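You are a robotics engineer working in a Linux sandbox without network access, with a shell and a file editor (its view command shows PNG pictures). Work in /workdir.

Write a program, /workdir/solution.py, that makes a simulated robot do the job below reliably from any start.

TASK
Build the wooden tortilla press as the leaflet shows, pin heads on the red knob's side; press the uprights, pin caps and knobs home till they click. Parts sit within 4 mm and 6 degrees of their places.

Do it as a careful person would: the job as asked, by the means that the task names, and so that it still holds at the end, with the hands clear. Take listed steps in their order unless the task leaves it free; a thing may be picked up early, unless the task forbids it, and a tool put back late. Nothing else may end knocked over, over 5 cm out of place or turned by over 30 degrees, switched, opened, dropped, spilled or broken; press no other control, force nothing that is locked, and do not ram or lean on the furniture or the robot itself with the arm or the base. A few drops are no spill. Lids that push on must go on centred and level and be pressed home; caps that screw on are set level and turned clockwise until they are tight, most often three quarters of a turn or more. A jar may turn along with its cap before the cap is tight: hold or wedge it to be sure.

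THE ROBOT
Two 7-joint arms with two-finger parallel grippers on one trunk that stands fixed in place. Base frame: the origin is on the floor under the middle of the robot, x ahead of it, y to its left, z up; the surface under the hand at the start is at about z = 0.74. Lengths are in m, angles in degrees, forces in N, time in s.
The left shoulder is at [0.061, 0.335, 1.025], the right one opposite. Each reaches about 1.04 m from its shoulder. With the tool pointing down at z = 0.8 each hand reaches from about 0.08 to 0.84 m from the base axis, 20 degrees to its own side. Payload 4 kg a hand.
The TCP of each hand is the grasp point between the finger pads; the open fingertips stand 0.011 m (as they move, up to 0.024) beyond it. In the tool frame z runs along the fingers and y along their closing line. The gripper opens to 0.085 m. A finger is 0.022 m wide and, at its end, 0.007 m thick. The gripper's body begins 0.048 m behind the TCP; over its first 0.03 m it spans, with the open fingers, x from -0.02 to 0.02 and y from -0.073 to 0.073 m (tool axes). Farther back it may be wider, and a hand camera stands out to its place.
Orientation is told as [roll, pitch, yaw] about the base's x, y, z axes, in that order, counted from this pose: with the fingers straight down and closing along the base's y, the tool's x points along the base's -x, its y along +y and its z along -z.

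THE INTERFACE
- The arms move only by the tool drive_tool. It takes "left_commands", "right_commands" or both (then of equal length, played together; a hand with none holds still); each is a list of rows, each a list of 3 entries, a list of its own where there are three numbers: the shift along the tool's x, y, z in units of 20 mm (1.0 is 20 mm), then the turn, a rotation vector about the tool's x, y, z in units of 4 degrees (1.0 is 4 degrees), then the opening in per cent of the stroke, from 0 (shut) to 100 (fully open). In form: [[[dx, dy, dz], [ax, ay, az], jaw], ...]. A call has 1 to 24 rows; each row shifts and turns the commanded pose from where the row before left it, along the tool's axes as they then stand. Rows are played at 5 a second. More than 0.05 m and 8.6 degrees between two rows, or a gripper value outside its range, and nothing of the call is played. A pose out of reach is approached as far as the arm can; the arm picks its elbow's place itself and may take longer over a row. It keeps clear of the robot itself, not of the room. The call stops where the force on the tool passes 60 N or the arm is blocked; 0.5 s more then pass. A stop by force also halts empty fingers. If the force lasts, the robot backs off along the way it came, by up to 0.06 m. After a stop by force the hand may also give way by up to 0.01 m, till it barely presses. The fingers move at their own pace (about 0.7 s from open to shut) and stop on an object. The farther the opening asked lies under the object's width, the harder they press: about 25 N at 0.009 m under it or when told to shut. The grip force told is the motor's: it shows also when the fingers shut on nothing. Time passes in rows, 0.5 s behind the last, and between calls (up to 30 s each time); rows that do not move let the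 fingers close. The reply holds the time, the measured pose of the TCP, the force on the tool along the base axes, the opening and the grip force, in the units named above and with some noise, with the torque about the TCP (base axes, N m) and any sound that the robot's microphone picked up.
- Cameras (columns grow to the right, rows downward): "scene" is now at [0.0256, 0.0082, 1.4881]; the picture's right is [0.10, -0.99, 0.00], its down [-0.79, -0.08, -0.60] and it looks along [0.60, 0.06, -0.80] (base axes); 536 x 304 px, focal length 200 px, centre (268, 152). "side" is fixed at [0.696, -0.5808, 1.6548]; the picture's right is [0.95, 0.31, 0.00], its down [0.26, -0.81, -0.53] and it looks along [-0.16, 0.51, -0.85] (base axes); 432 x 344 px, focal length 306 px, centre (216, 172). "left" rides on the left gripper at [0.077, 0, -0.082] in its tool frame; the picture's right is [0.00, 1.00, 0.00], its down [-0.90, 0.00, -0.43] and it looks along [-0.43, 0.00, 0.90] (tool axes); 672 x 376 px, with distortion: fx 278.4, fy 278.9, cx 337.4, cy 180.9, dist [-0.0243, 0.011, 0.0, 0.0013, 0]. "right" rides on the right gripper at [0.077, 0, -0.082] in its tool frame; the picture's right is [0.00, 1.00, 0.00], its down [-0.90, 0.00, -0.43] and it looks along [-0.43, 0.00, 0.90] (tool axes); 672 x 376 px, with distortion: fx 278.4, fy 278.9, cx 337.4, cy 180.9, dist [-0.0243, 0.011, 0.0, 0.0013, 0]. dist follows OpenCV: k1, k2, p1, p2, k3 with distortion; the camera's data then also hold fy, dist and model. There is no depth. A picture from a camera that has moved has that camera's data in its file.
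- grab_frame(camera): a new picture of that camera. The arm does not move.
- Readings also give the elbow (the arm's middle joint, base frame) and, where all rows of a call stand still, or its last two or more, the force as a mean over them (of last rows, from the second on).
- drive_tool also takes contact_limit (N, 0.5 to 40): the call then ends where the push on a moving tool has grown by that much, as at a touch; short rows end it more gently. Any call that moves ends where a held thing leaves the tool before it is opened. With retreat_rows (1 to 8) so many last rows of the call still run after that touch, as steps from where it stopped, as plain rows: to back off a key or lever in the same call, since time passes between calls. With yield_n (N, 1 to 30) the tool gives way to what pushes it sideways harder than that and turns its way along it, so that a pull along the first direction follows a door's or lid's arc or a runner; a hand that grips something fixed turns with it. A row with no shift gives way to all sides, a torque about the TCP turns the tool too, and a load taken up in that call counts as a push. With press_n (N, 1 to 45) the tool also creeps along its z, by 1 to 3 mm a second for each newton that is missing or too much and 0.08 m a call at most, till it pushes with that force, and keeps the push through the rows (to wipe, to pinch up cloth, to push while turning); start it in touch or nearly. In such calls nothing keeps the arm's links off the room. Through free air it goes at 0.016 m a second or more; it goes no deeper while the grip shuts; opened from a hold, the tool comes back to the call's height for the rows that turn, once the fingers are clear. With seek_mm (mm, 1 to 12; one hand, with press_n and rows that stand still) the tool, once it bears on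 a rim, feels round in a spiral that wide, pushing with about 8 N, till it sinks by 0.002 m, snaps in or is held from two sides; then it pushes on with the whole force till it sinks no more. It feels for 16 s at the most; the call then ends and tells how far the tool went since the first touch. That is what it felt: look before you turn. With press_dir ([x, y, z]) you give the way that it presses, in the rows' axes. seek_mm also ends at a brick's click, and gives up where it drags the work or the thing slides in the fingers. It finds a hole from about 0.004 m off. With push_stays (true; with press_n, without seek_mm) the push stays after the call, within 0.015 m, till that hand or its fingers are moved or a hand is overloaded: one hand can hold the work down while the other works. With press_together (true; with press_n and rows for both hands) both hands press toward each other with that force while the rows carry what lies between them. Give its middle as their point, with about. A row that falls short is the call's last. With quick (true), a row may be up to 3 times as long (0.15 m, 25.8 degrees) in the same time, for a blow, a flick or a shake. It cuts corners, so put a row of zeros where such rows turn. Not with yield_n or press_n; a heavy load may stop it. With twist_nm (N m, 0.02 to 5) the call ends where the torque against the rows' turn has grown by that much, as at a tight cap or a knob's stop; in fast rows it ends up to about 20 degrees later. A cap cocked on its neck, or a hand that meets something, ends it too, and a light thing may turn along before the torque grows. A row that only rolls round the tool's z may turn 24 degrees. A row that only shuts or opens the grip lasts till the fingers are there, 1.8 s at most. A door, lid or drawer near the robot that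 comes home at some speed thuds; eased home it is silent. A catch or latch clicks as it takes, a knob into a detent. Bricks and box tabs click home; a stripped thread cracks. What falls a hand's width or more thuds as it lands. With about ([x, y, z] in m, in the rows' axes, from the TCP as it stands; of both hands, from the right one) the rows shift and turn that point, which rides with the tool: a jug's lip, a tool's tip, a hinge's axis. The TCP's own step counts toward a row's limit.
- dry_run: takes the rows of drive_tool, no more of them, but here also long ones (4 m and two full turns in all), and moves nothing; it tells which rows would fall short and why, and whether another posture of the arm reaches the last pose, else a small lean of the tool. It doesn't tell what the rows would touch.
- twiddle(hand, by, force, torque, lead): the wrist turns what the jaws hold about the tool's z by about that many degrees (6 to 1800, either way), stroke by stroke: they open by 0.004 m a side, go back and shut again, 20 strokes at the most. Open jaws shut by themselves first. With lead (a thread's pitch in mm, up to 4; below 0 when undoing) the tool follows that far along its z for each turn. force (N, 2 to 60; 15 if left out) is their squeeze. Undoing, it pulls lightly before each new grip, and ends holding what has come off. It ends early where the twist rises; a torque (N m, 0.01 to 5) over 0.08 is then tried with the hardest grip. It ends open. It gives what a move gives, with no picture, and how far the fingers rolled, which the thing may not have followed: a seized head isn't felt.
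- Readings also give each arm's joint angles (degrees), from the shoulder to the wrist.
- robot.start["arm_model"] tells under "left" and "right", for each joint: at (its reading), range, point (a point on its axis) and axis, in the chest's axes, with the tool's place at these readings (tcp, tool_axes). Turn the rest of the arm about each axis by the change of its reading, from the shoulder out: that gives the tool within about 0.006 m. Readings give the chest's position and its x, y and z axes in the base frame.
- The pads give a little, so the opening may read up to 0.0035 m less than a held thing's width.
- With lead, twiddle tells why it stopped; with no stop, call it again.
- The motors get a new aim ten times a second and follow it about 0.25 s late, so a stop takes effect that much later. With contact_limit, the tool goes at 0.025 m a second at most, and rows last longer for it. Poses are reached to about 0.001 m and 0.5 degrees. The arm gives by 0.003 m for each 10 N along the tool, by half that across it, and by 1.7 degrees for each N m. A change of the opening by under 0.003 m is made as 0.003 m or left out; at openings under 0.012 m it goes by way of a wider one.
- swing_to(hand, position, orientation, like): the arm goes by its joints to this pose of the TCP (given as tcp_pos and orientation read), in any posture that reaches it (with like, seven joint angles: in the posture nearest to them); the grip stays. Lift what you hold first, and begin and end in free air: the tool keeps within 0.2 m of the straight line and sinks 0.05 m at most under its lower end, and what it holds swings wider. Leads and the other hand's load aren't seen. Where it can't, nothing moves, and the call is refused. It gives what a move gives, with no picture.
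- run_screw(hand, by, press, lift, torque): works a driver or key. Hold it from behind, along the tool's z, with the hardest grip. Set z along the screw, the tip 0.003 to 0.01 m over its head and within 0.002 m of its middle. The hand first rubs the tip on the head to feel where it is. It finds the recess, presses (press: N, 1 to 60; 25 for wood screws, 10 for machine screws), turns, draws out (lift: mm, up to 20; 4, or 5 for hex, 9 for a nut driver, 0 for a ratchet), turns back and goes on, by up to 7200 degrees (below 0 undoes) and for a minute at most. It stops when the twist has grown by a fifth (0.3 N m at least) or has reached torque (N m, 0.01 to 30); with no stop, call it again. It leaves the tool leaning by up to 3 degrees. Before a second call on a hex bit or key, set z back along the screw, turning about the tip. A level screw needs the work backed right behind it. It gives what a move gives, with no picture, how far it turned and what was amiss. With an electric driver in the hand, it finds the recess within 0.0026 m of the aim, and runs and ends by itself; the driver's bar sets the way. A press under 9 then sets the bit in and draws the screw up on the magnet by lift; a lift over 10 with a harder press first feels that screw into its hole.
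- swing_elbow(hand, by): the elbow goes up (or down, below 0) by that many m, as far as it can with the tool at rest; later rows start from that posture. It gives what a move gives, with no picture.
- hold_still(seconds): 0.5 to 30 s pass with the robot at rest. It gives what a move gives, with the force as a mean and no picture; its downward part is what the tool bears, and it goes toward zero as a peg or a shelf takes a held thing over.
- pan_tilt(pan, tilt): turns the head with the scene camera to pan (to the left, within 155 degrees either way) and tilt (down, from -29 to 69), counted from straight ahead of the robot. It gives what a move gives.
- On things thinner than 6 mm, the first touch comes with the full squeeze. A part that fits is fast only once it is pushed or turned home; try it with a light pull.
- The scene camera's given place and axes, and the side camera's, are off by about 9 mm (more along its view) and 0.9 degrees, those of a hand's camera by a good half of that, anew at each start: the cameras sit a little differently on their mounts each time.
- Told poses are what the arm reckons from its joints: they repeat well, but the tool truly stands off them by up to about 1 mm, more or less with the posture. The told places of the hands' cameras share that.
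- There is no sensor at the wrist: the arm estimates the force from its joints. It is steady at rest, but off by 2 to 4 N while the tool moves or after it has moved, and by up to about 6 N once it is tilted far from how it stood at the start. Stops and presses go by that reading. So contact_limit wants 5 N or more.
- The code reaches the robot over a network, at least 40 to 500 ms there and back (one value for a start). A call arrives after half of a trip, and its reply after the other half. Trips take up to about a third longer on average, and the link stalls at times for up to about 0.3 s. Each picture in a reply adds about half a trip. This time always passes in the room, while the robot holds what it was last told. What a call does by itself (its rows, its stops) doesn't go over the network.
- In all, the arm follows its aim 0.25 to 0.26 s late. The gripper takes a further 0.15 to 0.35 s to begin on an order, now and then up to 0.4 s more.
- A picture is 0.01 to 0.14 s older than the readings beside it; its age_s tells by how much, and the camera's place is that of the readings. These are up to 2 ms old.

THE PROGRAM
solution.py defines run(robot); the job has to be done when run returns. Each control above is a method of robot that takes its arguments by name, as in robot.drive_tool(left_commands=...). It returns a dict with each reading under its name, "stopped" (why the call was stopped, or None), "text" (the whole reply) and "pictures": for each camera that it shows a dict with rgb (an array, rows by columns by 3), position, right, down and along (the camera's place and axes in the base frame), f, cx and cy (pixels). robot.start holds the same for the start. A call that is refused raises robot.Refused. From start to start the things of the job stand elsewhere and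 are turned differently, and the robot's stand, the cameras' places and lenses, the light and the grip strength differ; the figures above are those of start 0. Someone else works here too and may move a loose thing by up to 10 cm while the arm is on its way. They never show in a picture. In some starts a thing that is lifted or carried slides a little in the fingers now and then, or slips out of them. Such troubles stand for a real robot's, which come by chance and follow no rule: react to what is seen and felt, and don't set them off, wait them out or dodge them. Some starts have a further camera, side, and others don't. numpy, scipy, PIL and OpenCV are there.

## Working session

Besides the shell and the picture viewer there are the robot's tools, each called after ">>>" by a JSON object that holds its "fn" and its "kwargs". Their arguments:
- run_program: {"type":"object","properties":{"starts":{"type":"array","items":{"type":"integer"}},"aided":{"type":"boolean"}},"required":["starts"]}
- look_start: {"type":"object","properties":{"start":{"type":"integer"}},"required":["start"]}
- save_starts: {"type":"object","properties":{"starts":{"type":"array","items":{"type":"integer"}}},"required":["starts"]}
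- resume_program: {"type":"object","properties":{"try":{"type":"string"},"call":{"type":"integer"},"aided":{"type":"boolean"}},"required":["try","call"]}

Start 0 reads:
clock: 0.0
left_tcp_pos: [0.4455, 0.1143, 1.0926]
left_orientation: [0.0, 0.0, 0.1]
left_force: [0.0, 0.0, 0.0]
left_ft_torque: [0.0, 0.0, 0.0]
left_finger_gap: 0.0852
left_gripper_force: 0.0
left_joint angles: [10.8, 20.0, -27.3, 75.8, 9.0, 86.3, 142.7]
left_elbow: [0.1999, 0.31, 1.4209]
right_tcp_pos: [0.4812, -0.2531, 1.0517]
right_orientation: [0.0, 0.0, 0.0]
right_force: [0.0, 0.0, 0.0]
right_ft_torque: [0.0, 0.0, 0.0]
right_finger_gap: 0.0852
right_gripper_force: 0.1
right_joint angles: [-32.9, 33.8, -74.3, 84.1, 32.5, 86.3, 139.2]
right_elbow: [0.2471, -0.4632, 1.3779]
chest position: [-0.0001, -0.0001, 1.0247]
chest axes: [[1.0, 0.0004, 0.0], [-0.0004, 1.0, 0.0], [0.0, 0.0, 1.0]]
head pan, tilt: [5.7, 52.8]
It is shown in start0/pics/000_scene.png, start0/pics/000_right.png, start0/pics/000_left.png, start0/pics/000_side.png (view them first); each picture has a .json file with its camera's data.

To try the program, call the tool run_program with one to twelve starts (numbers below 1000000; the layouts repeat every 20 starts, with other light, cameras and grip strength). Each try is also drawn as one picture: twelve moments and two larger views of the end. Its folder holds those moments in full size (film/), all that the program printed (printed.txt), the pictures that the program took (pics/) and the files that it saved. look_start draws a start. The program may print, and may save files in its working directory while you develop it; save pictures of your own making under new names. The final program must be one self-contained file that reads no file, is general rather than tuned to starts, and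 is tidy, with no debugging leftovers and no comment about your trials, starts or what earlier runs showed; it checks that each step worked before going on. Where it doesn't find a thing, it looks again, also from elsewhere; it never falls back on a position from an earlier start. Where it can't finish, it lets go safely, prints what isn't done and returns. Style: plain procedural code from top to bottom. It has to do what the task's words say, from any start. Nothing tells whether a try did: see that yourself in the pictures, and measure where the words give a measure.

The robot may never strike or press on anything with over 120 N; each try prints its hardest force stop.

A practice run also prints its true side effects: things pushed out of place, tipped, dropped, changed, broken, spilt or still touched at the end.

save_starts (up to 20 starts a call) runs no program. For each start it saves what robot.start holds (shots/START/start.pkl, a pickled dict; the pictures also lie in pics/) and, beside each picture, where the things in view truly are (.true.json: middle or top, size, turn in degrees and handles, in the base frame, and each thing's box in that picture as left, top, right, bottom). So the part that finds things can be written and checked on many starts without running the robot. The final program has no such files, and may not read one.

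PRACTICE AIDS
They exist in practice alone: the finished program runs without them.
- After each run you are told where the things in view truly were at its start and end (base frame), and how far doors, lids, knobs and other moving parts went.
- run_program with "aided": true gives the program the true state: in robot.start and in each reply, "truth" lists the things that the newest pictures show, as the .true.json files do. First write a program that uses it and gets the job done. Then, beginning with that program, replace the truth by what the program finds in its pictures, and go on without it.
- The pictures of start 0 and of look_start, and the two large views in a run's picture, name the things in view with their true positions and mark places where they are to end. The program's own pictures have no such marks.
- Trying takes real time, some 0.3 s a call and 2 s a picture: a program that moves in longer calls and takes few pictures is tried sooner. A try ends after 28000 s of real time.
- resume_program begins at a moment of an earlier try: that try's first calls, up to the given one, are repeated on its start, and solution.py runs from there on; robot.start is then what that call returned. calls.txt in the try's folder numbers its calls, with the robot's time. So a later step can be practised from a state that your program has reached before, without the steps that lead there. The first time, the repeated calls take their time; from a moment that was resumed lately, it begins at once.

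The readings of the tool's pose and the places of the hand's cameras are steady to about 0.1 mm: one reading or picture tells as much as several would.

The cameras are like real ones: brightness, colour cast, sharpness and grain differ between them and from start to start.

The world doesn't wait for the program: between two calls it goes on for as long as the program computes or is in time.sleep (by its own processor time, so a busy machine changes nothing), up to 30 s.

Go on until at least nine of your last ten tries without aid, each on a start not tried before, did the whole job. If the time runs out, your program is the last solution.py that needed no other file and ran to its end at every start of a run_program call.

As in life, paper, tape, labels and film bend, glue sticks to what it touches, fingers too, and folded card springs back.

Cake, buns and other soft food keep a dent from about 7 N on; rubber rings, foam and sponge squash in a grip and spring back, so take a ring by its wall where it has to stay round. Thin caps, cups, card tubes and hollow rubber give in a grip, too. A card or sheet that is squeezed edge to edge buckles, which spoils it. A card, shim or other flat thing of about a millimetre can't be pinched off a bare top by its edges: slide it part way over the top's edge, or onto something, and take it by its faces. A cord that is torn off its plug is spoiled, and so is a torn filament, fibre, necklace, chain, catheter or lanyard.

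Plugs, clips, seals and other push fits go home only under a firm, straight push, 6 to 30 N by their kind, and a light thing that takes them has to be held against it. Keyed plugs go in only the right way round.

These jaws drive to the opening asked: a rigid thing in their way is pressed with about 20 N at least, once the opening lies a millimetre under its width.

```bash
cd /workdir; ls -laR . | head -50; for f in start0/pics/*.json; do echo $f; cat $f; echo; done; nproc; free -g; python3 -c "import cv2, scipy, numpy, sys; print(cv2.__version__, scipy.__version__, numpy.__version__, sys.version)"; pip list 2>/dev/null
```

```text
.:
total 16
drwxr-xr-x  4 agent agent 4096 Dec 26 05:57 .
drwxr-xr-x 22 root  root  4096 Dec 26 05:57 ..
drwxr-xr-x  2 agent agent 4096 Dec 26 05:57 pics
drwxr-xr-x  3 agent agent 4096 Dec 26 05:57 start0

./pics:
total 8
drwxr-xr-x 2 agent agent 4096 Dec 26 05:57 .
drwxr-xr-x 4 agent agent 4096 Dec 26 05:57 ..

./start0:
total 12
drwxr-xr-x 3 agent agent 4096 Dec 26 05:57 .
drwxr-xr-x 4 agent agent 4096 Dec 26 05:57 ..
drwxr-xr-x 2 agent agent 4096 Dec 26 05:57 pics

./start0/pics:
total 1172
drwxr-xr-x 2 agent agent   4096 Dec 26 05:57 .
drwxr-xr-x 3 agent agent   4096 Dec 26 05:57 ..
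-rw-r--r-- 1 agent agent    268 Jan  1  1970 000_left.json
-rw-r--r-- 1 agent agent 317083 Jan  1  1970 000_left.png
-rw-r--r-- 1 agent agent    269 Jan  1  1970 000_right.json
-rw-r--r-- 1 agent agent 334031 Jan  1  1970 000_right.png
-rw-r--r-- 1 agent agent    197 Jan  1  1970 000_scene.json
-rw-r--r-- 1 agent agent 246291 Jan  1  1970 000_scene.png
-rw-r--r-- 1 agent agent    197 Jan  1  1970 000_side.json
-rw-r--r-- 1 agent agent 268869 Jan  1  1970 000_side.png
start0/pics/000_left.json
{"position": [0.3689, 0.1142, 1.1737], "right": [-0.001, 1.0, 0.0005], "down": [0.9025, 0.0007, 0.4307], "along": [0.4307, 0.0009, -0.9025], "f": 278.4, "cx": 337.4, "cy": 180.9, "fy": 278.9, "dist": [-0.0243, 0.011, 0.0, 0.0013, 0], "model": "radial", "age_s": 0.115}
start0/pics/000_right.json
{"position": [0.4058, -0.2524, 1.1329], "right": [-0.0005, 1.0, 0.0009], "down": [0.9023, 0.0001, 0.4312], "along": [0.4312, 0.001, -0.9023], "f": 278.4, "cx": 337.4, "cy": 180.9, "fy": 278.9, "dist": [-0.0243, 0.011, 0.0, 0.0013, 0], "model": "radial", "age_s": 0.092}
start0/pics/000_scene.json
{"position": [0.0256, 0.0082, 1.4881], "right": [0.1003, -0.995, 0.0], "down": [-0.7927, -0.0799, -0.6044], "along": [0.6013, 0.0606, -0.7967], "f": 200.2, "cx": 268.0, "cy": 152.0, "age_s": 0.107}
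start0/pics/000_side.json
{"position": [0.696, -0.5808, 1.6548], "right": [0.9521, 0.3059, 0.0], "down": [0.2591, -0.8065, -0.5314], "along": [-0.1626, 0.5059, -0.8471], "f": 305.7, "cx": 216.0, "cy": 172.0, "age_s": 0.108}
2
               total        used        free      shared  buff/cache   available
Mem:               3           0           3           0           0           3
Swap:              0           0           0
4.12.0 1.16.1 2.3.5 3.13.15 (main, Aug  5 2026, 12:25:43) [GCC 15.3.0]
```

View /workdir/start0/pics/000_scene.png

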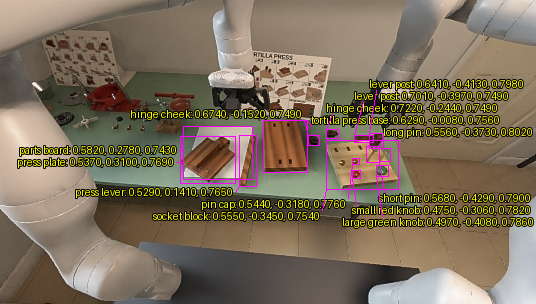

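View /workdir/start0/pics/000_right.png

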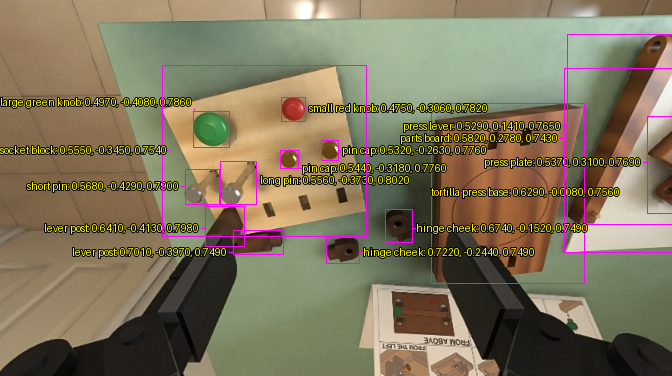

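View /workdir/start0/pics/000_left.png

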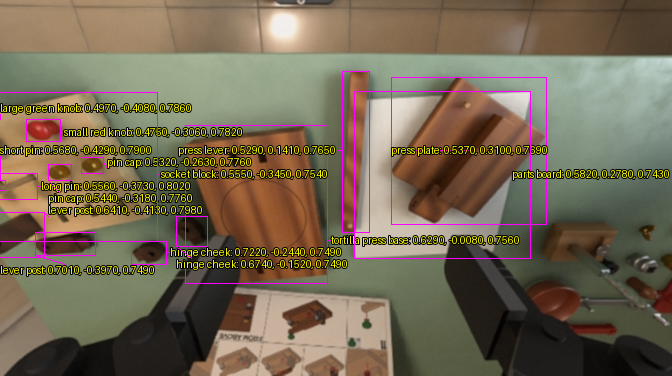

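View /workdir/start0/pics/000_side.png

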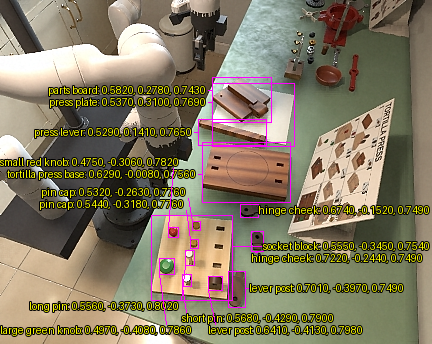

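>>> {"fn": "save_starts", "kwargs": {"starts": [0,1,2,3,4,5,6,7,8,9,10,11,12,13,14,15,16,17,18,19]}}

```text
shots/0: start.pkl, pics/000_scene.true.json, pics/000_right.true.json, pics/000_left.true.json, pics/000_side.true.json
shots/1: start.pkl, pics/000_scene.true.json, pics/000_right.true.json, pics/000_left.true.json, pics/000_side.true.json
shots/2: start.pkl, pics/000_scene.true.json, pics/000_right.true.json, pics/000_left.true.json, pics/000_side.true.json
shots/3: start.pkl, pics/000_scene.true.json, pics/000_right.true.json, pics/000_left.true.json, pics/000_side.true.json
shots/4: start.pkl, pics/000_scene.true.json, pics/000_right.true.json, pics/000_left.true.json, pics/000_side.true.json
shots/5: start.pkl, pics/000_scene.true.json, pics/000_right.true.json, pics/000_left.true.json, pics/000_side.true.json
shots/6: start.pkl, pics/000_scene.true.json, pics/000_right.true.json, pics/000_left.true.json, pics/000_side.true.json
shots/7: start.pkl, pics/000_scene.true.json, pics/000_right.true.json, pics/000_left.true.json, pics/000_side.true.json
shots/8: start.pkl, pics/000_scene.true.json, pics/000_right.true.json, pics/000_left.true.json, pics/000_side.true.json
shots/9: start.pkl, pics/000_scene.true.json, pics/000_right.true.json, pics/000_left.true.json, pics/000_side.true.json
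shots/10: start.pkl, pics/000_scene.true.json, pics/000_right.true.json, pics/000_left.true.json, pics/000_side.true.json
shots/11: start.pkl, pics/000_scene.true.json, pics/000_right.true.json, pics/000_left.true.json, pics/000_side.true.json
shots/12: start.pkl, pics/000_scene.true.json, pics/000_right.true.json, pics/000_left.true.json, pics/000_side.true.json
shots/13: start.pkl, pics/000_scene.true.json, pics/000_right.true.json, pics/000_left.true.json, pics/000_side.true.json
shots/14: start.pkl, pics/000_scene.true.json, pics/000_right.true.json, pics/000_left.true.json, pics/000_side.true.json
shots/15: start.pkl, pics/000_scene.true.json, pics/000_right.true.json, pics/000_left.true.json, pics/000_side.true.json
shots/16: start.pkl, pics/000_scene.true.json, pics/000_right.true.json, pics/000_left.true.json, pics/000_side.true.json
shots/17: start.pkl, pics/000_scene.true.json, pics/000_right.true.json, pics/000_left.true.json, pics/000_side.true.json
shots/18: start.pkl, pics/000_scene.true.json, pics/000_right.true.json, pics/000_left.true.json, pics/000_side.true.json
shots/19: start.pkl, pics/000_scene.true.json, pics/000_right.true.json, pics/000_left.true.json, pics/000_side.true.json
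```

>>> {"fn": "look_start", "kwargs": {"start": 1}}

```text
clock: 0.0
left_tcp_pos: [0.4785, 0.257, 0.9976]
left_orientation: [0.1, 0.0, 0.0]
left_force: [0.0, 0.0, 0.0]
left_ft_torque: [0.0, 0.0, 0.0]
left_finger_gap: 0.0851
left_gripper_force: 0.1
left_joint angles: [-8.9, 20.7, -25.9, 92.7, 9.6, 68.9, 161.0]
left_elbow: [0.2031, 0.3591, 1.419]
right_tcp_pos: [0.5023, -0.2075, 1.0159]
right_orientation: [0.0, -0.1, 0.0]
right_force: [0.0, 0.0, 0.0]
right_ft_torque: [0.0, 0.0, 0.0]
right_finger_gap: 0.0851
right_gripper_force: 0.1
right_joint angles: [-18.2, 32.0, -55.8, 83.3, 26.6, 78.6, 141.2]
right_elbow: [0.2652, -0.406, 1.3838]
chest position: [-0.0001, 0.0001, 1.0248]
chest axes: [[1.0, 0.0004, 0.0], [-0.0004, 1.0, 0.0], [0.0, 0.0, 1.0]]
head pan, tilt: [4.9, 50.4]
pictures: runs/002_start1/pics/000_scene.png, runs/002_start1/pics/000_right.png, runs/002_start1/pics/000_left.png, runs/002_start1/pics/000_side.png
```

```bash
cd /workdir; ls -R shots/0; cat shots/0/pics/000_scene.true.json; echo; cat shots/0/pics/000_right.true.json; python3 -c "
import pickle
s=pickle.load(open('shots/0/start.pkl','rb'))
for k,v in s.items():
    if k!='pictures': print(k,':',v)
print({k:{a:(b if a!='rgb' else b.shape) for a,b in v.items()} for k,v in s['pictures'].items()})
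"
```

```text
shots/0:
pics
start.pkl

shots/0/pics:
000_left.json
000_left.png
000_left.true.json
000_right.json
000_right.png
000_right.true.json
000_scene.json
000_scene.png
000_scene.true.json
000_side.json
000_side.png
000_side.true.json
{"time_s": 0.0, "things": [{"name": "tortilla press base", "centre": [0.629, -0.008, 0.756], "size": [0.18, 0.28, 0.032], "yaw": -83.0, "tilt": 0, "foot_top_z": [0.74, 0.772], "box": [263, 120, 307, 172]}, {"name": "long pin", "centre": [0.556, -0.373, 0.802], "size": [0.022, 0.022, 0.113], "yaw": -78.0, "tilt": 180, "foot_top_z": [0.746, 0.859], "box": [366, 146, 379, 162]}, {"name": "short pin", "centre": [0.568, -0.429, 0.79], "size": [0.022, 0.022, 0.089], "yaw": -78.0, "tilt": 180, "foot_top_z": [0.746, 0.835], "box": [379, 148, 390, 161]}, {"name": "press plate", "centre": [0.537, 0.31, 0.769], "size": [0.17, 0.21, 0.047], "yaw": -119.0, "tilt": 0, "foot_top_z": [0.746, 0.793], "handles": [[0.523, 0.317, 0.782]], "box": [180, 136, 235, 183]}, {"name": "press lever", "centre": [0.529, 0.141, 0.765], "size": [0.024, 0.262, 0.038], "yaw": -92.0, "tilt": 0, "foot_top_z": [0.746, 0.784], "box": [239, 135, 256, 186]}, {"name": "hinge cheek", "centre": [0.722, -0.244, 0.749], "size": [0.018, 0.036, 0.056], "yaw": -75.0, "tilt": 90, "foot_top_z": [0.74, 0.758], "box": [326, 129, 338, 138]}, {"name": "hinge cheek", "centre": [0.674, -0.152, 0.749], "size": [0.018, 0.036, 0.056], "yaw": 28.0, "tilt": 90, "foot_top_z": [0.74, 0.758], "box": [308, 135, 319, 145]}, {"name": "lever post", "centre": [0.701, -0.397, 0.749], "size": [0.018, 0.036, 0.096], "yaw": 95.0, "tilt": 90, "foot_top_z": [0.74, 0.758], "box": [354, 135, 373, 142]}, {"name": "lever post", "centre": [0.641, -0.413, 0.798], "size": [0.018, 0.036, 0.096], "yaw": -78.0, "tilt":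 0, "foot_top_z": [0.75, 0.846], "box": [369, 133, 383, 148]}, {"name": "pin cap", "centre": [0.544, -0.318, 0.776], "size": [0.022, 0.022, 0.016], "yaw": -78.0, "tilt": 0, "foot_top_z": [0.768, 0.784], "box": [352, 158, 359, 164]}, {"name": "pin cap", "centre": [0.532, -0.263, 0.776], "size": [0.022, 0.022, 0.016], "yaw": -78.0, "tilt": 0, "foot_top_z": [0.768, 0.784]}, {"name": "small red knob", "centre": [0.475, -0.306, 0.782], "size": [0.028, 0.028, 0.028], "yaw": -78.0, "tilt": 0, "foot_top_z": [0.768, 0.795], "box": [352, 170, 360, 178]}, {"name": "large green knob", "centre": [0.497, -0.408, 0.786], "size": [0.042, 0.042, 0.036], "yaw": -78.0, "tilt": 0, "foot_top_z": [0.768, 0.803], "box": [376, 165, 388, 176]}, {"name": "socket block", "centre": [0.555, -0.345, 0.754], "size": [0.23, 0.21, 0.028], "yaw": -78.0, "tilt": 0, "foot_top_z": [0.74, 0.768], "box": [326, 140, 398, 189]}, {"name": "parts board", "centre": [0.582, 0.278, 0.743], "size": [0.27, 0.3, 0.006], "yaw": -87.0, "tilt": 0, "foot_top_z": [0.74, 0.746], "box": [183, 126, 252, 179]}]}
{"time_s": 0.0, "things": [{"name": "tortilla press base", "centre": [0.629, -0.008, 0.756], "size": [0.18, 0.28, 0.032], "yaw": -83.0, "tilt": 0, "foot_top_z": [0.74, 0.772], "box": [431, 103, 584, 283]}, {"name": "long pin", "centre": [0.556, -0.373, 0.802], "size": [0.022, 0.022, 0.113], "yaw": -78.0, "tilt": 180, "foot_top_z": [0.746, 0.859], "box": [220, 161, 256, 204]}, {"name": "short pin", "centre": [0.568, -0.429, 0.79], "size": [0.022, 0.022, 0.089], "yaw": -78.0, "tilt": 180, "foot_top_z": [0.746, 0.835], "box": [185, 169, 219, 204]}, {"name": "press plate", "centre": [0.537, 0.31, 0.769], "size": [0.17, 0.21, 0.047], "yaw": -119.0, "tilt": 0, "foot_top_z": [0.746, 0.793], "handles": [[0.523, 0.317, 0.782]],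 "box": [647, 116, 689, 213]}, {"name": "press lever", "centre": [0.529, 0.141, 0.765], "size": [0.024, 0.262, 0.038], "yaw": -92.0, "tilt": 0, "foot_top_z": [0.746, 0.784], "box": [567, 34, 689, 224]}, {"name": "hinge cheek", "centre": [0.722, -0.244, 0.749], "size": [0.018, 0.036, 0.056], "yaw": -75.0, "tilt": 90, "foot_top_z": [0.74, 0.758], "box": [326, 237, 359, 263]}, {"name": "hinge cheek", "centre": [0.674, -0.152, 0.749], "size": [0.018, 0.036, 0.056], "yaw": 28.0, "tilt": 90, "foot_top_z": [0.74, 0.758], "box": [385, 209, 412, 242]}, {"name": "lever post", "centre": [0.701, -0.397, 0.749], "size": [0.018, 0.036, 0.096], "yaw": 95.0, "tilt": 90, "foot_top_z": [0.74, 0.758], "box": [233, 230, 283, 254]}, {"name": "lever post", "centre": [0.641, -0.413, 0.798], "size": [0.018, 0.036, 0.096], "yaw": -78.0, "tilt": 0, "foot_top_z": [0.75, 0.846], "box": [205, 206, 244, 246]}, {"name": "pin cap", "centre": [0.544, -0.318, 0.776], "size": [0.022, 0.022, 0.016], "yaw": -78.0, "tilt": 0, "foot_top_z": [0.768, 0.784], "box": [280, 150, 298, 168]}, {"name": "pin cap", "centre": [0.532, -0.263, 0.776], "size": [0.022, 0.022, 0.016], "yaw": -78.0, "tilt": 0, "foot_top_z": [0.768, 0.784], "box": [321, 140, 338, 160]}, {"name": "small red knob", "centre": [0.475, -0.306, 0.782], "size": [0.028, 0.028, 0.028], "yaw": -78.0, "tilt": 0, "foot_top_z": [0.768, 0.795], "box": [281, 97, 305, 121]}, {"name": "large green knob", "centre": [0.497, -0.408, 0.786], "size": [0.042, 0.042, 0.036], "yaw": -78.0, "tilt": 0, "foot_top_z": [0.768, 0.803], "box": [193, 111, 229, 147]}, {"name": "socket block", "centre": [0.555, -0.345, 0.754], "size": [0.23, 0.21, 0.028], "yaw": -78.0, "tilt": 0, "foot_top_z": [0.74, 0.768], "box": [162, 65, 366, 236]}, {"name": "parts board", "centre": [0.582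, 0.278, 0.743], "size": [0.27, 0.3, 0.006], "yaw": -87.0, "tilt": 0, "foot_top_z": [0.74, 0.746], "box": [564, 68, 690, 252]}]}stopped : None
text : clock: 0.0
left_tcp_pos: [0.4455, 0.1143, 1.0926]
left_orientation: [0.0, 0.0, 0.1]
left_force: [0.0, 0.0, 0.0]
left_ft_torque: [0.0, 0.0, 0.0]
left_finger_gap: 0.0852
left_gripper_force: 0.0
left_joint angles: [10.8, 20.0, -27.3, 75.8, 9.0, 86.3, 142.7]
left_elbow: [0.1999, 0.31, 1.4209]
right_tcp_pos: [0.4812, -0.2531, 1.0517]
right_orientation: [0.0, 0.0, 0.0]
right_force: [0.0, 0.0, 0.0]
right_ft_torque: [0.0, 0.0, 0.0]
right_finger_gap: 0.0852
right_gripper_force: 0.1
right_joint angles: [-32.9, 33.8, -74.3, 84.1, 32.5, 86.3, 139.2]
right_elbow: [0.2471, -0.4632, 1.3779]
chest position: [-0.0001, -0.0001, 1.0247]
chest axes: [[1.0, 0.0004, 0.0], [-0.0004, 1.0, 0.0], [0.0, 0.0, 1.0]]
head pan, tilt: [5.7, 52.8]
clock : 0.0
left_tcp_pos : [0.4455, 0.1143, 1.0926]
left_orientation : [0.0, 0.0, 0.1]
left_force : [0.0, 0.0, 0.0]
left_ft_torque : [0.0, 0.0, 0.0]
left_finger_gap : 0.0852
left_gripper_force : 0.0
left_joint angles : [10.8, 20.0, -27.3, 75.8, 9.0, 86.3, 142.7]
left_elbow : [0.1999, 0.31, 1.4209]
right_tcp_pos : [0.4812, -0.2531, 1.0517]
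right_orientation : [0.0, 0.0, 0.0]
right_force : [0.0, 0.0, 0.0]
right_ft_torque : [0.0, 0.0, 0.0]
right_finger_gap : 0.0852
right_gripper_force : 0.1
right_joint angles : [-32.9, 33.8, -74.3, 84.1, 32.5, 86.3, 139.2]
right_elbow : [0.2471, -0.4632, 1.3779]
chest position : [-0.0001, -0.0001, 1.0247]
chest axes : [[1.0, 0.0004, 0.0], [-0.0004, 1.0, 0.0], [0.0, 0.0, 1.0]]
head pan, tilt : [5.7, 52.8]
arm_model : {'left': {'at': [10.81, 19.99, -27.29, 75.79, 9.03, 86.34, 142.72], 'range': [[-175.0, 175.0], [-126.0, 126.0], [-175.0, 175.0], [2.0, 145.0], [-175.0, 175.0], [-117.0, 117.0], [-175.0, 175.0]], 'point': [[0.06, 0.33, -0.1284], [0.061, 0.3353, 0.0], [0.1328, 0.328, 0.1977], [0.1997, 0.3095, 0.3964], [0.3615, 0.1785, 0.3841], [0.4456, 0.1144, 0.3773], [0.4455, 0.1142, 0.2099]], 'axis': [[0.0, 0.0, -1.0], [0.1876, 0.9822, 0.0], [0.3358, -0.0641, 0.9398], [0.5899, 0.7921, -0.1567], [0.7943, -0.6042, -0.0639], [0.6054, 0.7959, -0.0001], [0.0, -0.0001, -1.0]], 'slides': [False, False, False, False, False, False, False], 'tcp': [0.4455, 0.1142, 0.0678], 'tool_axes': [[-1.0, -0.0005, 0.0], [-0.0005, 1.0, -0.0001], [0.0, -0.0001, -1.0]]}, 'right': {'at': [-32.85, 33.8, -74.31, 84.05, 32.46, 86.32, 139.2], 'range': [[-175.0, 175.0], [-126.0, 126.0], [-175.0, 175.0], [2.0, 145.0], [-175.0, 175.0], [-117.0, 117.0], [-175.0, 175.0]], 'point': [[0.06, -0.33, -0.1284], [0.0571, -0.3345, 0.0], [0.1519, -0.4034, 0.1748], [0.2469, -0.4626, 0.3531], [0.4011, -0.3226, 0.3432], [0.481, -0.2534, 0.3365], [0.481, -0.2532, 0.1691]], 'axis': [[0.0, 0.0, 1.0], [0.5425, 0.8401, 0.0], [-0.4673, 0.3018, -0.831], [-0.5254, 0.6612, 0.5356], [-0.7557, -0.6519, 0.0635], [-0.6532, 0.7572, -0.0001], [-0.0005, -0.0004, 1.0]], 'slides': [False, False, False, False, False, False, False], 'tcp': [0.481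, -0.2531, 0.027], 'tool_axes': [[-1.0, 0.0002, -0.0005], [0.0002, 1.0, 0.0004], [0.0005, 0.0004, -1.0]]}}
{'scene': {'position': array([0.0256, 0.0082, 1.4881]), 'right': array([ 0.1003, -0.995 ,  0.    ]), 'down': array([-0.7927, -0.0799, -0.6044]), 'along': array([ 0.6013,  0.0606, -0.7967]), 'f': 200.2, 'cx': 268.0, 'cy': 152.0, 'age_s': 0.107, 'rgb': (304, 536, 3)}, 'right': {'position': array([ 0.4058, -0.2524,  1.1329]), 'right': array([-5.e-04,  1.e+00,  9.e-04]), 'down': array([9.023e-01, 1.000e-04, 4.312e-01]), 'along': array([ 0.4312,  0.001 , -0.9023]), 'f': 278.4, 'cx': 337.4, 'cy': 180.9, 'fy': 278.9, 'dist': array([-0.0243,  0.011 ,  0.    ,  0.0013,  0.    ]), 'model': 'radial', 'age_s': 0.092, 'rgb': (376, 672, 3)}, 'left': {'position': array([0.3689, 0.1142, 1.1737]), 'right': array([-1.e-03,  1.e+00,  5.e-04]), 'down': array([9.025e-01, 7.000e-04, 4.307e-01]), 'along': array([ 4.307e-01,  9.000e-04, -9.025e-01]), 'f': 278.4, 'cx': 337.4, 'cy': 180.9, 'fy': 278.9, 'dist': array([-0.0243,  0.011 ,  0.    ,  0.0013,  0.    ]), 'model': 'radial', 'age_s': 0.115, 'rgb': (376, 672, 3)}, 'side': {'position': array([ 0.696 , -0.5808,  1.6548]), 'right': array([0.9521, 0.3059, 0.    ]), 'down': array([ 0.2591, -0.8065, -0.5314]), 'along': array([-0.1626,  0.5059, -0.8471]), 'f': 305.7, 'cx': 216.0, 'cy': 172.0, 'age_s': 0.108, 'rgb': (344, 432, 3)}}
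```

View /workdir/runs/002_start1/pics/000_scene.png

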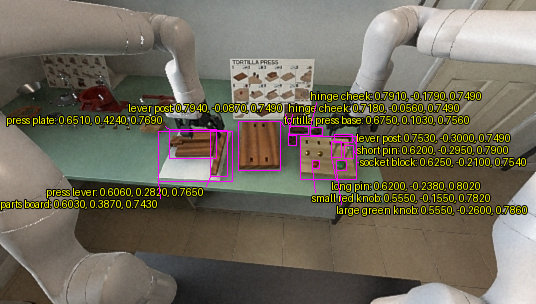

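View /workdir/runs/002_start1/pics/000_right.png

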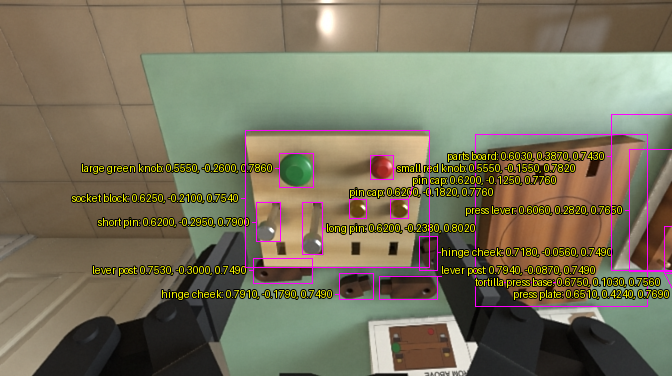

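```bash
cd /workdir; cat > tab.py <<'E'
import json,glob,pickle
for s in range(20):
    T={}
    for f in glob.glob(f'shots/{s}/pics/*.true.json'):
        for t in json.load(open(f))['things']:
            T[(t['name'],tuple(t['centre']))]=t
    st=pickle.load(open(f'shots/{s}/start.pkl','rb'))
    print('START',s,list(st['pictures']),st['left_tcp_pos'],st['right_tcp_pos'],st['chest position'],st['head pan, tilt'])
    for k in sorted(T):
        t=T[k]
        print('   %-22s'%t['name'],t['centre'],t['size'],t['yaw'],t['tilt'],t['foot_top_z'],t.get('handles',''))
E
python3 tab.py > tab.txt; head -130 tab.txt
```

```text
START 0 ['scene', 'right', 'left', 'side'] [0.4455, 0.1143, 1.0926] [0.4812, -0.2531, 1.0517] [-0.0001, -0.0001, 1.0247] [5.7, 52.8]
   hinge cheek            [0.674, -0.152, 0.749] [0.018, 0.036, 0.056] 28.0 90 [0.74, 0.758] 
   hinge cheek            [0.722, -0.244, 0.749] [0.018, 0.036, 0.056] -75.0 90 [0.74, 0.758] 
   large green knob       [0.497, -0.408, 0.786] [0.042, 0.042, 0.036] -78.0 0 [0.768, 0.803] 
   lever post             [0.641, -0.413, 0.798] [0.018, 0.036, 0.096] -78.0 0 [0.75, 0.846] 
   lever post             [0.701, -0.397, 0.749] [0.018, 0.036, 0.096] 95.0 90 [0.74, 0.758] 
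   long pin               [0.556, -0.373, 0.802] [0.022, 0.022, 0.113] -78.0 180 [0.746, 0.859] 
   parts board            [0.582, 0.278, 0.743] [0.27, 0.3, 0.006] -87.0 0 [0.74, 0.746] 
   pin cap                [0.532, -0.263, 0.776] [0.022, 0.022, 0.016] -78.0 0 [0.768, 0.784] 
   pin cap                [0.544, -0.318, 0.776] [0.022, 0.022, 0.016] -78.0 0 [0.768, 0.784] 
   press lever            [0.529, 0.141, 0.765] [0.024, 0.262, 0.038] -92.0 0 [0.746, 0.784] 
   press plate            [0.537, 0.31, 0.769] [0.17, 0.21, 0.047] -119.0 0 [0.746, 0.793] [[0.523, 0.317, 0.782]]
   short pin              [0.568, -0.429, 0.79] [0.022, 0.022, 0.089] -78.0 180 [0.746, 0.835] 
   small red knob         [0.475, -0.306, 0.782] [0.028, 0.028, 0.028] -78.0 0 [0.768, 0.795] 
   socket block           [0.555, -0.345, 0.754] [0.23, 0.21, 0.028] -78.0 0 [0.74, 0.768] 
   tortilla press base    [0.629, -0.008, 0.756] [0.18, 0.28, 0.032] -83.0 0 [0.74, 0.772] 
START 1 ['scene', 'right', 'left', 'side'] [0.4785, 0.257, 0.9976] [0.5023, -0.2075, 1.0159] [-0.0001, 0.0001, 1.0248] [4.9, 50.4]
   hinge cheek            [0.718, -0.056, 0.749] [0.018, 0.036, 0.056] -165.0 90 [0.74, 0.758] 
   hinge cheek            [0.791, -0.179, 0.749] [0.018, 0.036, 0.056] 109.0 90 [0.74, 0.758] 
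   large green knob       [0.555, -0.26, 0.786] [0.042, 0.042, 0.036] -90.0 0 [0.768, 0.803] 
   lever post             [0.753, -0.3, 0.749] [0.018, 0.036, 0.096] 94.0 90 [0.74, 0.758] 
   lever post             [0.794, -0.087, 0.749] [0.018, 0.036, 0.096] -90.0 90 [0.74, 0.758] 
   long pin               [0.62, -0.238, 0.802] [0.022, 0.022, 0.113] -90.0 180 [0.746, 0.859] 
   parts board            [0.603, 0.387, 0.743] [0.27, 0.3, 0.006] -88.0 0 [0.74, 0.746] 
   pin cap                [0.62, -0.182, 0.776] [0.022, 0.022, 0.016] -90.0 0 [0.768, 0.784] 
   pin cap                [0.62, -0.125, 0.776] [0.022, 0.022, 0.016] -90.0 0 [0.768, 0.784] 
   press lever            [0.606, 0.282, 0.765] [0.024, 0.262, 0.038] -88.0 0 [0.746, 0.784] 
   press plate            [0.651, 0.424, 0.769] [0.17, 0.21, 0.047] 7.0 0 [0.746, 0.793] [[0.653, 0.409, 0.782]]
   short pin              [0.62, -0.295, 0.79] [0.022, 0.022, 0.089] -90.0 180 [0.746, 0.835] 
   small red knob         [0.555, -0.155, 0.782] [0.028, 0.028, 0.028] -90.0 0 [0.768, 0.795] 
   socket block           [0.625, -0.21, 0.754] [0.23, 0.21, 0.028] -90.0 0 [0.74, 0.768] 
   tortilla press base    [0.675, 0.103, 0.756] [0.18, 0.28, 0.032] 97.0 0 [0.74, 0.772] 
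START 2 ['scene', 'right', 'left', 'side'] [0.539, 0.069, 1.0882] [0.5514, -0.4247, 1.0151] [-0.0, -0.0001, 1.025] [-2.6, 49.6]
   hinge cheek            [0.708, -0.219, 0.749] [0.018, 0.036, 0.056] 130.0 90 [0.74, 0.758] 
   hinge cheek            [0.773, -0.288, 0.749] [0.018, 0.036, 0.056] 143.0 90 [0.74, 0.758] 
   large green knob       [0.555, -0.41, 0.786] [0.042, 0.042, 0.036] -90.0 0 [0.768, 0.803] 
   lever post             [0.752, -0.349, 0.749] [0.018, 0.036, 0.096] -89.0 90 [0.74, 0.758] 
   lever post             [0.778, -0.46, 0.749] [0.018, 0.036, 0.096] 40.0 90 [0.74, 0.758] 
   long pin               [0.62, -0.388, 0.802] [0.022, 0.022, 0.113] -90.0 180 [0.746, 0.859] 
   parts board            [0.604, 0.232, 0.743] [0.27, 0.3, 0.006] -85.0 0 [0.74, 0.746] 
   pin cap                [0.62, -0.332, 0.776] [0.022, 0.022, 0.016] -90.0 0 [0.768, 0.784] 
   pin cap                [0.62, -0.275, 0.776] [0.022, 0.022, 0.016] -90.0 0 [0.768, 0.784] 
   press lever            [0.636, 0.094, 0.764] [0.024, 0.262, 0.038] -90.0 15 [0.74, 0.788] 
   press plate            [0.601, 0.267, 0.769] [0.17, 0.21, 0.047] -85.0 0 [0.746, 0.793] [[0.586, 0.266, 0.782]]
   short pin              [0.62, -0.445, 0.79] [0.022, 0.022, 0.089] -90.0 180 [0.746, 0.835] 
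   small red knob         [0.555, -0.305, 0.782] [0.028, 0.028, 0.028] -90.0 0 [0.768, 0.795] 
   socket block           [0.625, -0.36, 0.754] [0.23, 0.21, 0.028] -90.0 0 [0.74, 0.768] 
   tortilla press base    [0.661, -0.069, 0.756] [0.18, 0.28, 0.032] -94.0 0 [0.74, 0.772] 
START 3 ['scene', 'right', 'left', 'side'] [0.4558, 0.062, 1.0152] [0.53, -0.3266, 0.9963] [0.0001, -0.0, 1.0247] [2.4, 57.0]
   hinge cheek            [0.6, -0.235, 0.749] [0.018, 0.036, 0.056] 103.0 90 [0.74, 0.758] 
   hinge cheek            [0.602, -0.279, 0.768] [0.018, 0.036, 0.056] 60.0 0 [0.74, 0.796] 
   large green knob       [0.396, -0.354, 0.786] [0.042, 0.042, 0.036] -91.0 0 [0.768, 0.803] 
   leaflet                [0.822, -0.054, 0.873] [0.42, 0.193, 0.265] -89.0 0 [0.74, 1.005] 
   lever post             [0.535, -0.39, 0.798] [0.018, 0.036, 0.096] -91.0 0 [0.75, 0.846] 
   lever post             [0.601, -0.334, 0.749] [0.018, 0.036, 0.096] -72.0 90 [0.74, 0.758] 
   long pin               [0.461, -0.332, 0.802] [0.022, 0.022, 0.113] -91.0 180 [0.746, 0.859] 
   parts board            [0.462, 0.28, 0.743] [0.27, 0.3, 0.006] -84.0 0 [0.74, 0.746] 
   pin cap                [0.461, -0.276, 0.776] [0.022, 0.022, 0.016] -91.0 0 [0.768, 0.784] 
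   pin cap                [0.462, -0.219, 0.776] [0.022, 0.022, 0.016] -91.0 0 [0.768, 0.784] 
   press lever            [0.473, 0.176, 0.765] [0.024, 0.262, 0.038] -84.0 0 [0.746, 0.784] 
   press plate            [0.459, 0.315, 0.769] [0.17, 0.21, 0.047] -84.0 0 [0.746, 0.793] [[0.444, 0.313, 0.782]]
   short pin              [0.46, -0.389, 0.79] [0.022, 0.022, 0.089] -91.0 180 [0.746, 0.835] 
   small red knob         [0.397, -0.249, 0.782] [0.028, 0.028, 0.028] -91.0 0 [0.768, 0.795] 
   socket block           [0.466, -0.304, 0.754] [0.23, 0.21, 0.028] -91.0 0 [0.74, 0.768] 
   tortilla press base    [0.5, -0.058, 0.756] [0.18, 0.28, 0.032] 81.0 0 [0.74, 0.772] 
START 4 ['scene', 'right', 'left', 'side'] [0.5294, 0.123, 0.9906] [0.4693, -0.2747, 1.0444] [0.0001, -0.0001, 1.0249] [0.8, 52.5]
   hinge cheek            [0.645, -0.232, 0.778] [0.018, 0.036, 0.056] -90.0 0 [0.75, 0.806] 
   hinge cheek            [0.73, -0.145, 0.749] [0.018, 0.036, 0.056] 113.0 90 [0.74, 0.758] 
   large green knob       [0.505, -0.31, 0.786] [0.042, 0.042, 0.036] -90.0 0 [0.768, 0.803] 
   leaflet                [0.916, 0.031, 0.873] [0.42, 0.193, 0.265] -87.0 0 [0.74, 1.005] 
   lever post             [0.706, -0.289, 0.788] [0.018, 0.036, 0.096] -36.0 0 [0.74, 0.836] 
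   lever post             [0.723, -0.361, 0.749] [0.018, 0.036, 0.096] -74.0 90 [0.74, 0.758] 
   long pin               [0.57, -0.288, 0.802] [0.022, 0.022, 0.113] -90.0 180 [0.746, 0.859] 
   parts board            [0.574, 0.326, 0.743] [0.27, 0.3, 0.006] -89.0 0 [0.74, 0.746] 
   pin cap                [0.57, -0.232, 0.776] [0.022, 0.022, 0.016] -90.0 0 [0.768, 0.784] 
   pin cap                [0.57, -0.175, 0.776] [0.022, 0.022, 0.016] -90.0 0 [0.768, 0.784] 
   press lever            [0.575, 0.221, 0.765] [0.024, 0.262, 0.038] -89.0 0 [0.746, 0.784] 
   press plate            [0.589, 0.361, 0.769] [0.17, 0.21, 0.047] -82.0 0 [0.746, 0.793] [[0.574, 0.36, 0.782]]
   short pin              [0.57, -0.345, 0.79] [0.022, 0.022, 0.089] -90.0 180 [0.746, 0.835] 
   small red knob         [0.505, -0.205, 0.782] [0.028, 0.028, 0.028] -90.0 0 [0.768, 0.795] 
   socket block           [0.575, -0.26, 0.754] [0.23, 0.21, 0.028] -90.0 0 [0.74, 0.768] 
   tortilla press base    [0.603, 0.024, 0.756] [0.18, 0.28, 0.032] -113.0 0 [0.74, 0.772] 
START 5 ['scene', 'right', 'left', 'side'] [0.4426, 0.1235, 1.0427] [0.486, -0.2437, 1.0182] [-0.0001, 0.0001, 1.0248] [-1.6, 63.8]
   hinge cheek            [0.62, -0.163, 0.749] [0.018, 0.036, 0.056] 22.0 90 [0.74, 0.758] 
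   hinge cheek            [0.643, -0.219, 0.758] [0.018, 0.036, 0.056] -91.0 90 [0.74, 0.776] 
   large green knob       [0.409, -0.313, 0.786] [0.042, 0.042, 0.036] -92.0 0 [0.768, 0.803] 
   leaflet                [0.829, 0.061, 0.873] [0.42, 0.193, 0.265] -98.0 0 [0.74, 1.005] 
   lever post             [0.548, -0.352, 0.798] [0.018, 0.036, 0.096] -92.0 0 [0.75, 0.846] 
   lever post             [0.615, -0.341, 0.749] [0.018, 0.036, 0.096] -117.0 90 [0.74, 0.758] 
   long pin               [0.475, -0.293, 0.802] [0.022, 0.022, 0.113] -92.0 180 [0.746, 0.859] 
   parts board            [0.469, 0.307, 0.743] [0.27, 0.3, 0.006] -83.0 0 [0.74, 0.746] 
   pin cap                [0.476, -0.237, 0.776] [0.022, 0.022, 0.016] -92.0 0 [0.768, 0.784] 
   pin cap                [0.478, -0.18, 0.776] [0.022, 0.022, 0.016] -92.0 0 [0.768, 0.784] 
   press lever            [0.518, 0.161, 0.763] [0.024, 0.262, 0.038] -95.0 6 [0.74, 0.787] 
   press plate            [0.465, 0.342, 0.769] [0.17, 0.21, 0.047] -83.0 0 [0.746, 0.793] [[0.45, 0.34, 0.782]]
   short pin              [0.473, -0.35, 0.79] [0.022, 0.022, 0.089] -92.0 180 [0.746, 0.835] 
   small red knob         [0.412, -0.208, 0.782] [0.028, 0.028, 0.028] -92.0 0 [0.768, 0.795] 
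   socket block           [0.481, -0.265, 0.754] [0.23, 0.21, 0.028] -92.0 0 [0.74, 0.768] 
   tortilla press base    [0.521, -0.005, 0.756] [0.18, 0.28, 0.032] -96.0 0 [0.74, 0.772] 
START 6 ['scene', 'right', 'left', 'side'] [0.4148, 0.1975, 1.0903] [0.3074, -0.5752, 1.0619] [-0.0001, 0.0, 1.0247] [17.7, 55.2]
   hinge cheek            [0.779, -0.113, 0.749] [0.018, 0.036, 0.056] 32.0 90 [0.74, 0.758] 
   hinge cheek            [0.781, -0.177, 0.749] [0.018, 0.036, 0.056] -156.0 90 [0.74, 0.758] 
   large green knob       [0.555, -0.26, 0.786] [0.042, 0.042, 0.036] -90.0 0 [0.768, 0.803] 
   lever post             [0.695, -0.295, 0.798] [0.018, 0.036, 0.096] -90.0 0 [0.75, 0.846] 
   lever post             [0.763, -0.273, 0.749] [0.018, 0.036, 0.096] 107.0 90 [0.74, 0.758] 
   long pin               [0.62, -0.238, 0.802] [0.022, 0.022, 0.113] -90.0 180 [0.746, 0.859] 
   parts board            [0.625, 0.37, 0.743] [0.27, 0.3, 0.006] -90.0 0 [0.74, 0.746] 
   pin cap                [0.62, -0.182, 0.776] [0.022, 0.022, 0.016] -90.0 0 [0.768, 0.784] 
   pin cap                [0.62, -0.125, 0.776] [0.022, 0.022, 0.016] -90.0 0 [0.768, 0.784] 
   press lever            [0.624, 0.265, 0.765] [0.024, 0.262, 0.038] -90.0 0 [0.746, 0.784] 
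   press plate            [0.543, 0.41, 0.769] [0.17, 0.21, 0.047] -83.0 0 [0.746, 0.793] [[0.528, 0.408, 0.782]]
   short pin              [0.62, -0.295, 0.79] [0.022, 0.022, 0.089] -90.0 180 [0.746, 0.835] 
   small red knob         [0.555, -0.155, 0.782] [0.028, 0.028, 0.028] -90.0 0 [0.768, 0.795] 
   tortilla press base    [0.661, 0.07, 0.756] [0.18, 0.28, 0.032] 5.0 0 [0.74, 0.772] 
START 7 ['scene', 'right', 'left', 'side'] [0.5212, 0.1538, 1.0219] [0.5073, -0.368, 1.0151] [0.0001, -0.0, 1.0248] [-0.4, 58.6]
   hinge cheek            [0.613, -0.133, 0.749] [0.018, 0.036, 0.056] -172.0 90 [0.74, 0.758] 
   hinge cheek            [0.629, -0.207, 0.749] [0.018, 0.036, 0.056] -154.0 90 [0.74, 0.758] 
   large green knob       [0.405, -0.31, 0.786] [0.042, 0.042, 0.036] -90.0 0 [0.768, 0.803] 
   leaflet                [0.823, 0.014, 0.873] [0.42, 0.193, 0.265] -89.0 0 [0.74, 1.005] 
   lever post             [0.545, -0.288, 0.798] [0.018, 0.036, 0.096] -90.0 0 [0.75, 0.846] 
   lever post             [0.6, -0.347, 0.749] [0.018, 0.036, 0.096] -83.0 90 [0.74, 0.758] 
   long pin               [0.47, -0.288, 0.802] [0.022, 0.022, 0.113] -90.0 180 [0.746, 0.859] 
   parts board            [0.45, 0.307, 0.743] [0.27, 0.3, 0.006] -90.0 0 [0.74, 0.746] 
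   pin cap                [0.47, -0.232, 0.776] [0.022, 0.022, 0.016] -90.0 0 [0.768, 0.784] 
   pin cap                [0.47, -0.175, 0.776] [0.022, 0.022, 0.016] -90.0 0 [0.768, 0.784] 
   press lever            [0.449, 0.202, 0.765] [0.024, 0.262, 0.038] -90.0 0 [0.746, 0.784] 
   press plate            [0.45, 0.342, 0.769] [0.17, 0.21, 0.047] -90.0 0 [0.746, 0.793] [[0.435, 0.342, 0.782]]
   short pin              [0.47, -0.345, 0.79] [0.022, 0.022, 0.089] -90.0 180 [0.746, 0.835] 
   small red knob         [0.405, -0.205, 0.782] [0.028, 0.028, 0.028] -90.0 0 [0.768, 0.795] 
   socket block           [0.475, -0.26, 0.754] [0.23, 0.21, 0.028] -90.0 0 [0.74, 0.768] 
```

```bash
cd /workdir; python3 -c "
import cv2,numpy as np
ims=[]
for s in range(20):
    im=cv2.imread(f'shots/{s}/pics/000_scene.png')[40:220,110:430]
    im=cv2.resize(im,None,fx=1.5,fy=1.5,interpolation=cv2.INTER_CUBIC)
    cv2.putText(im,str(s),(5,20),0,0.7,(0,255,255),2)
    ims.append(im)
cv2.imwrite('pics/scenes.png',np.vstack([np.hstack(ims[i*4:i*4+4]) for i in range(5)]))
"
```

```text
(no output)
```

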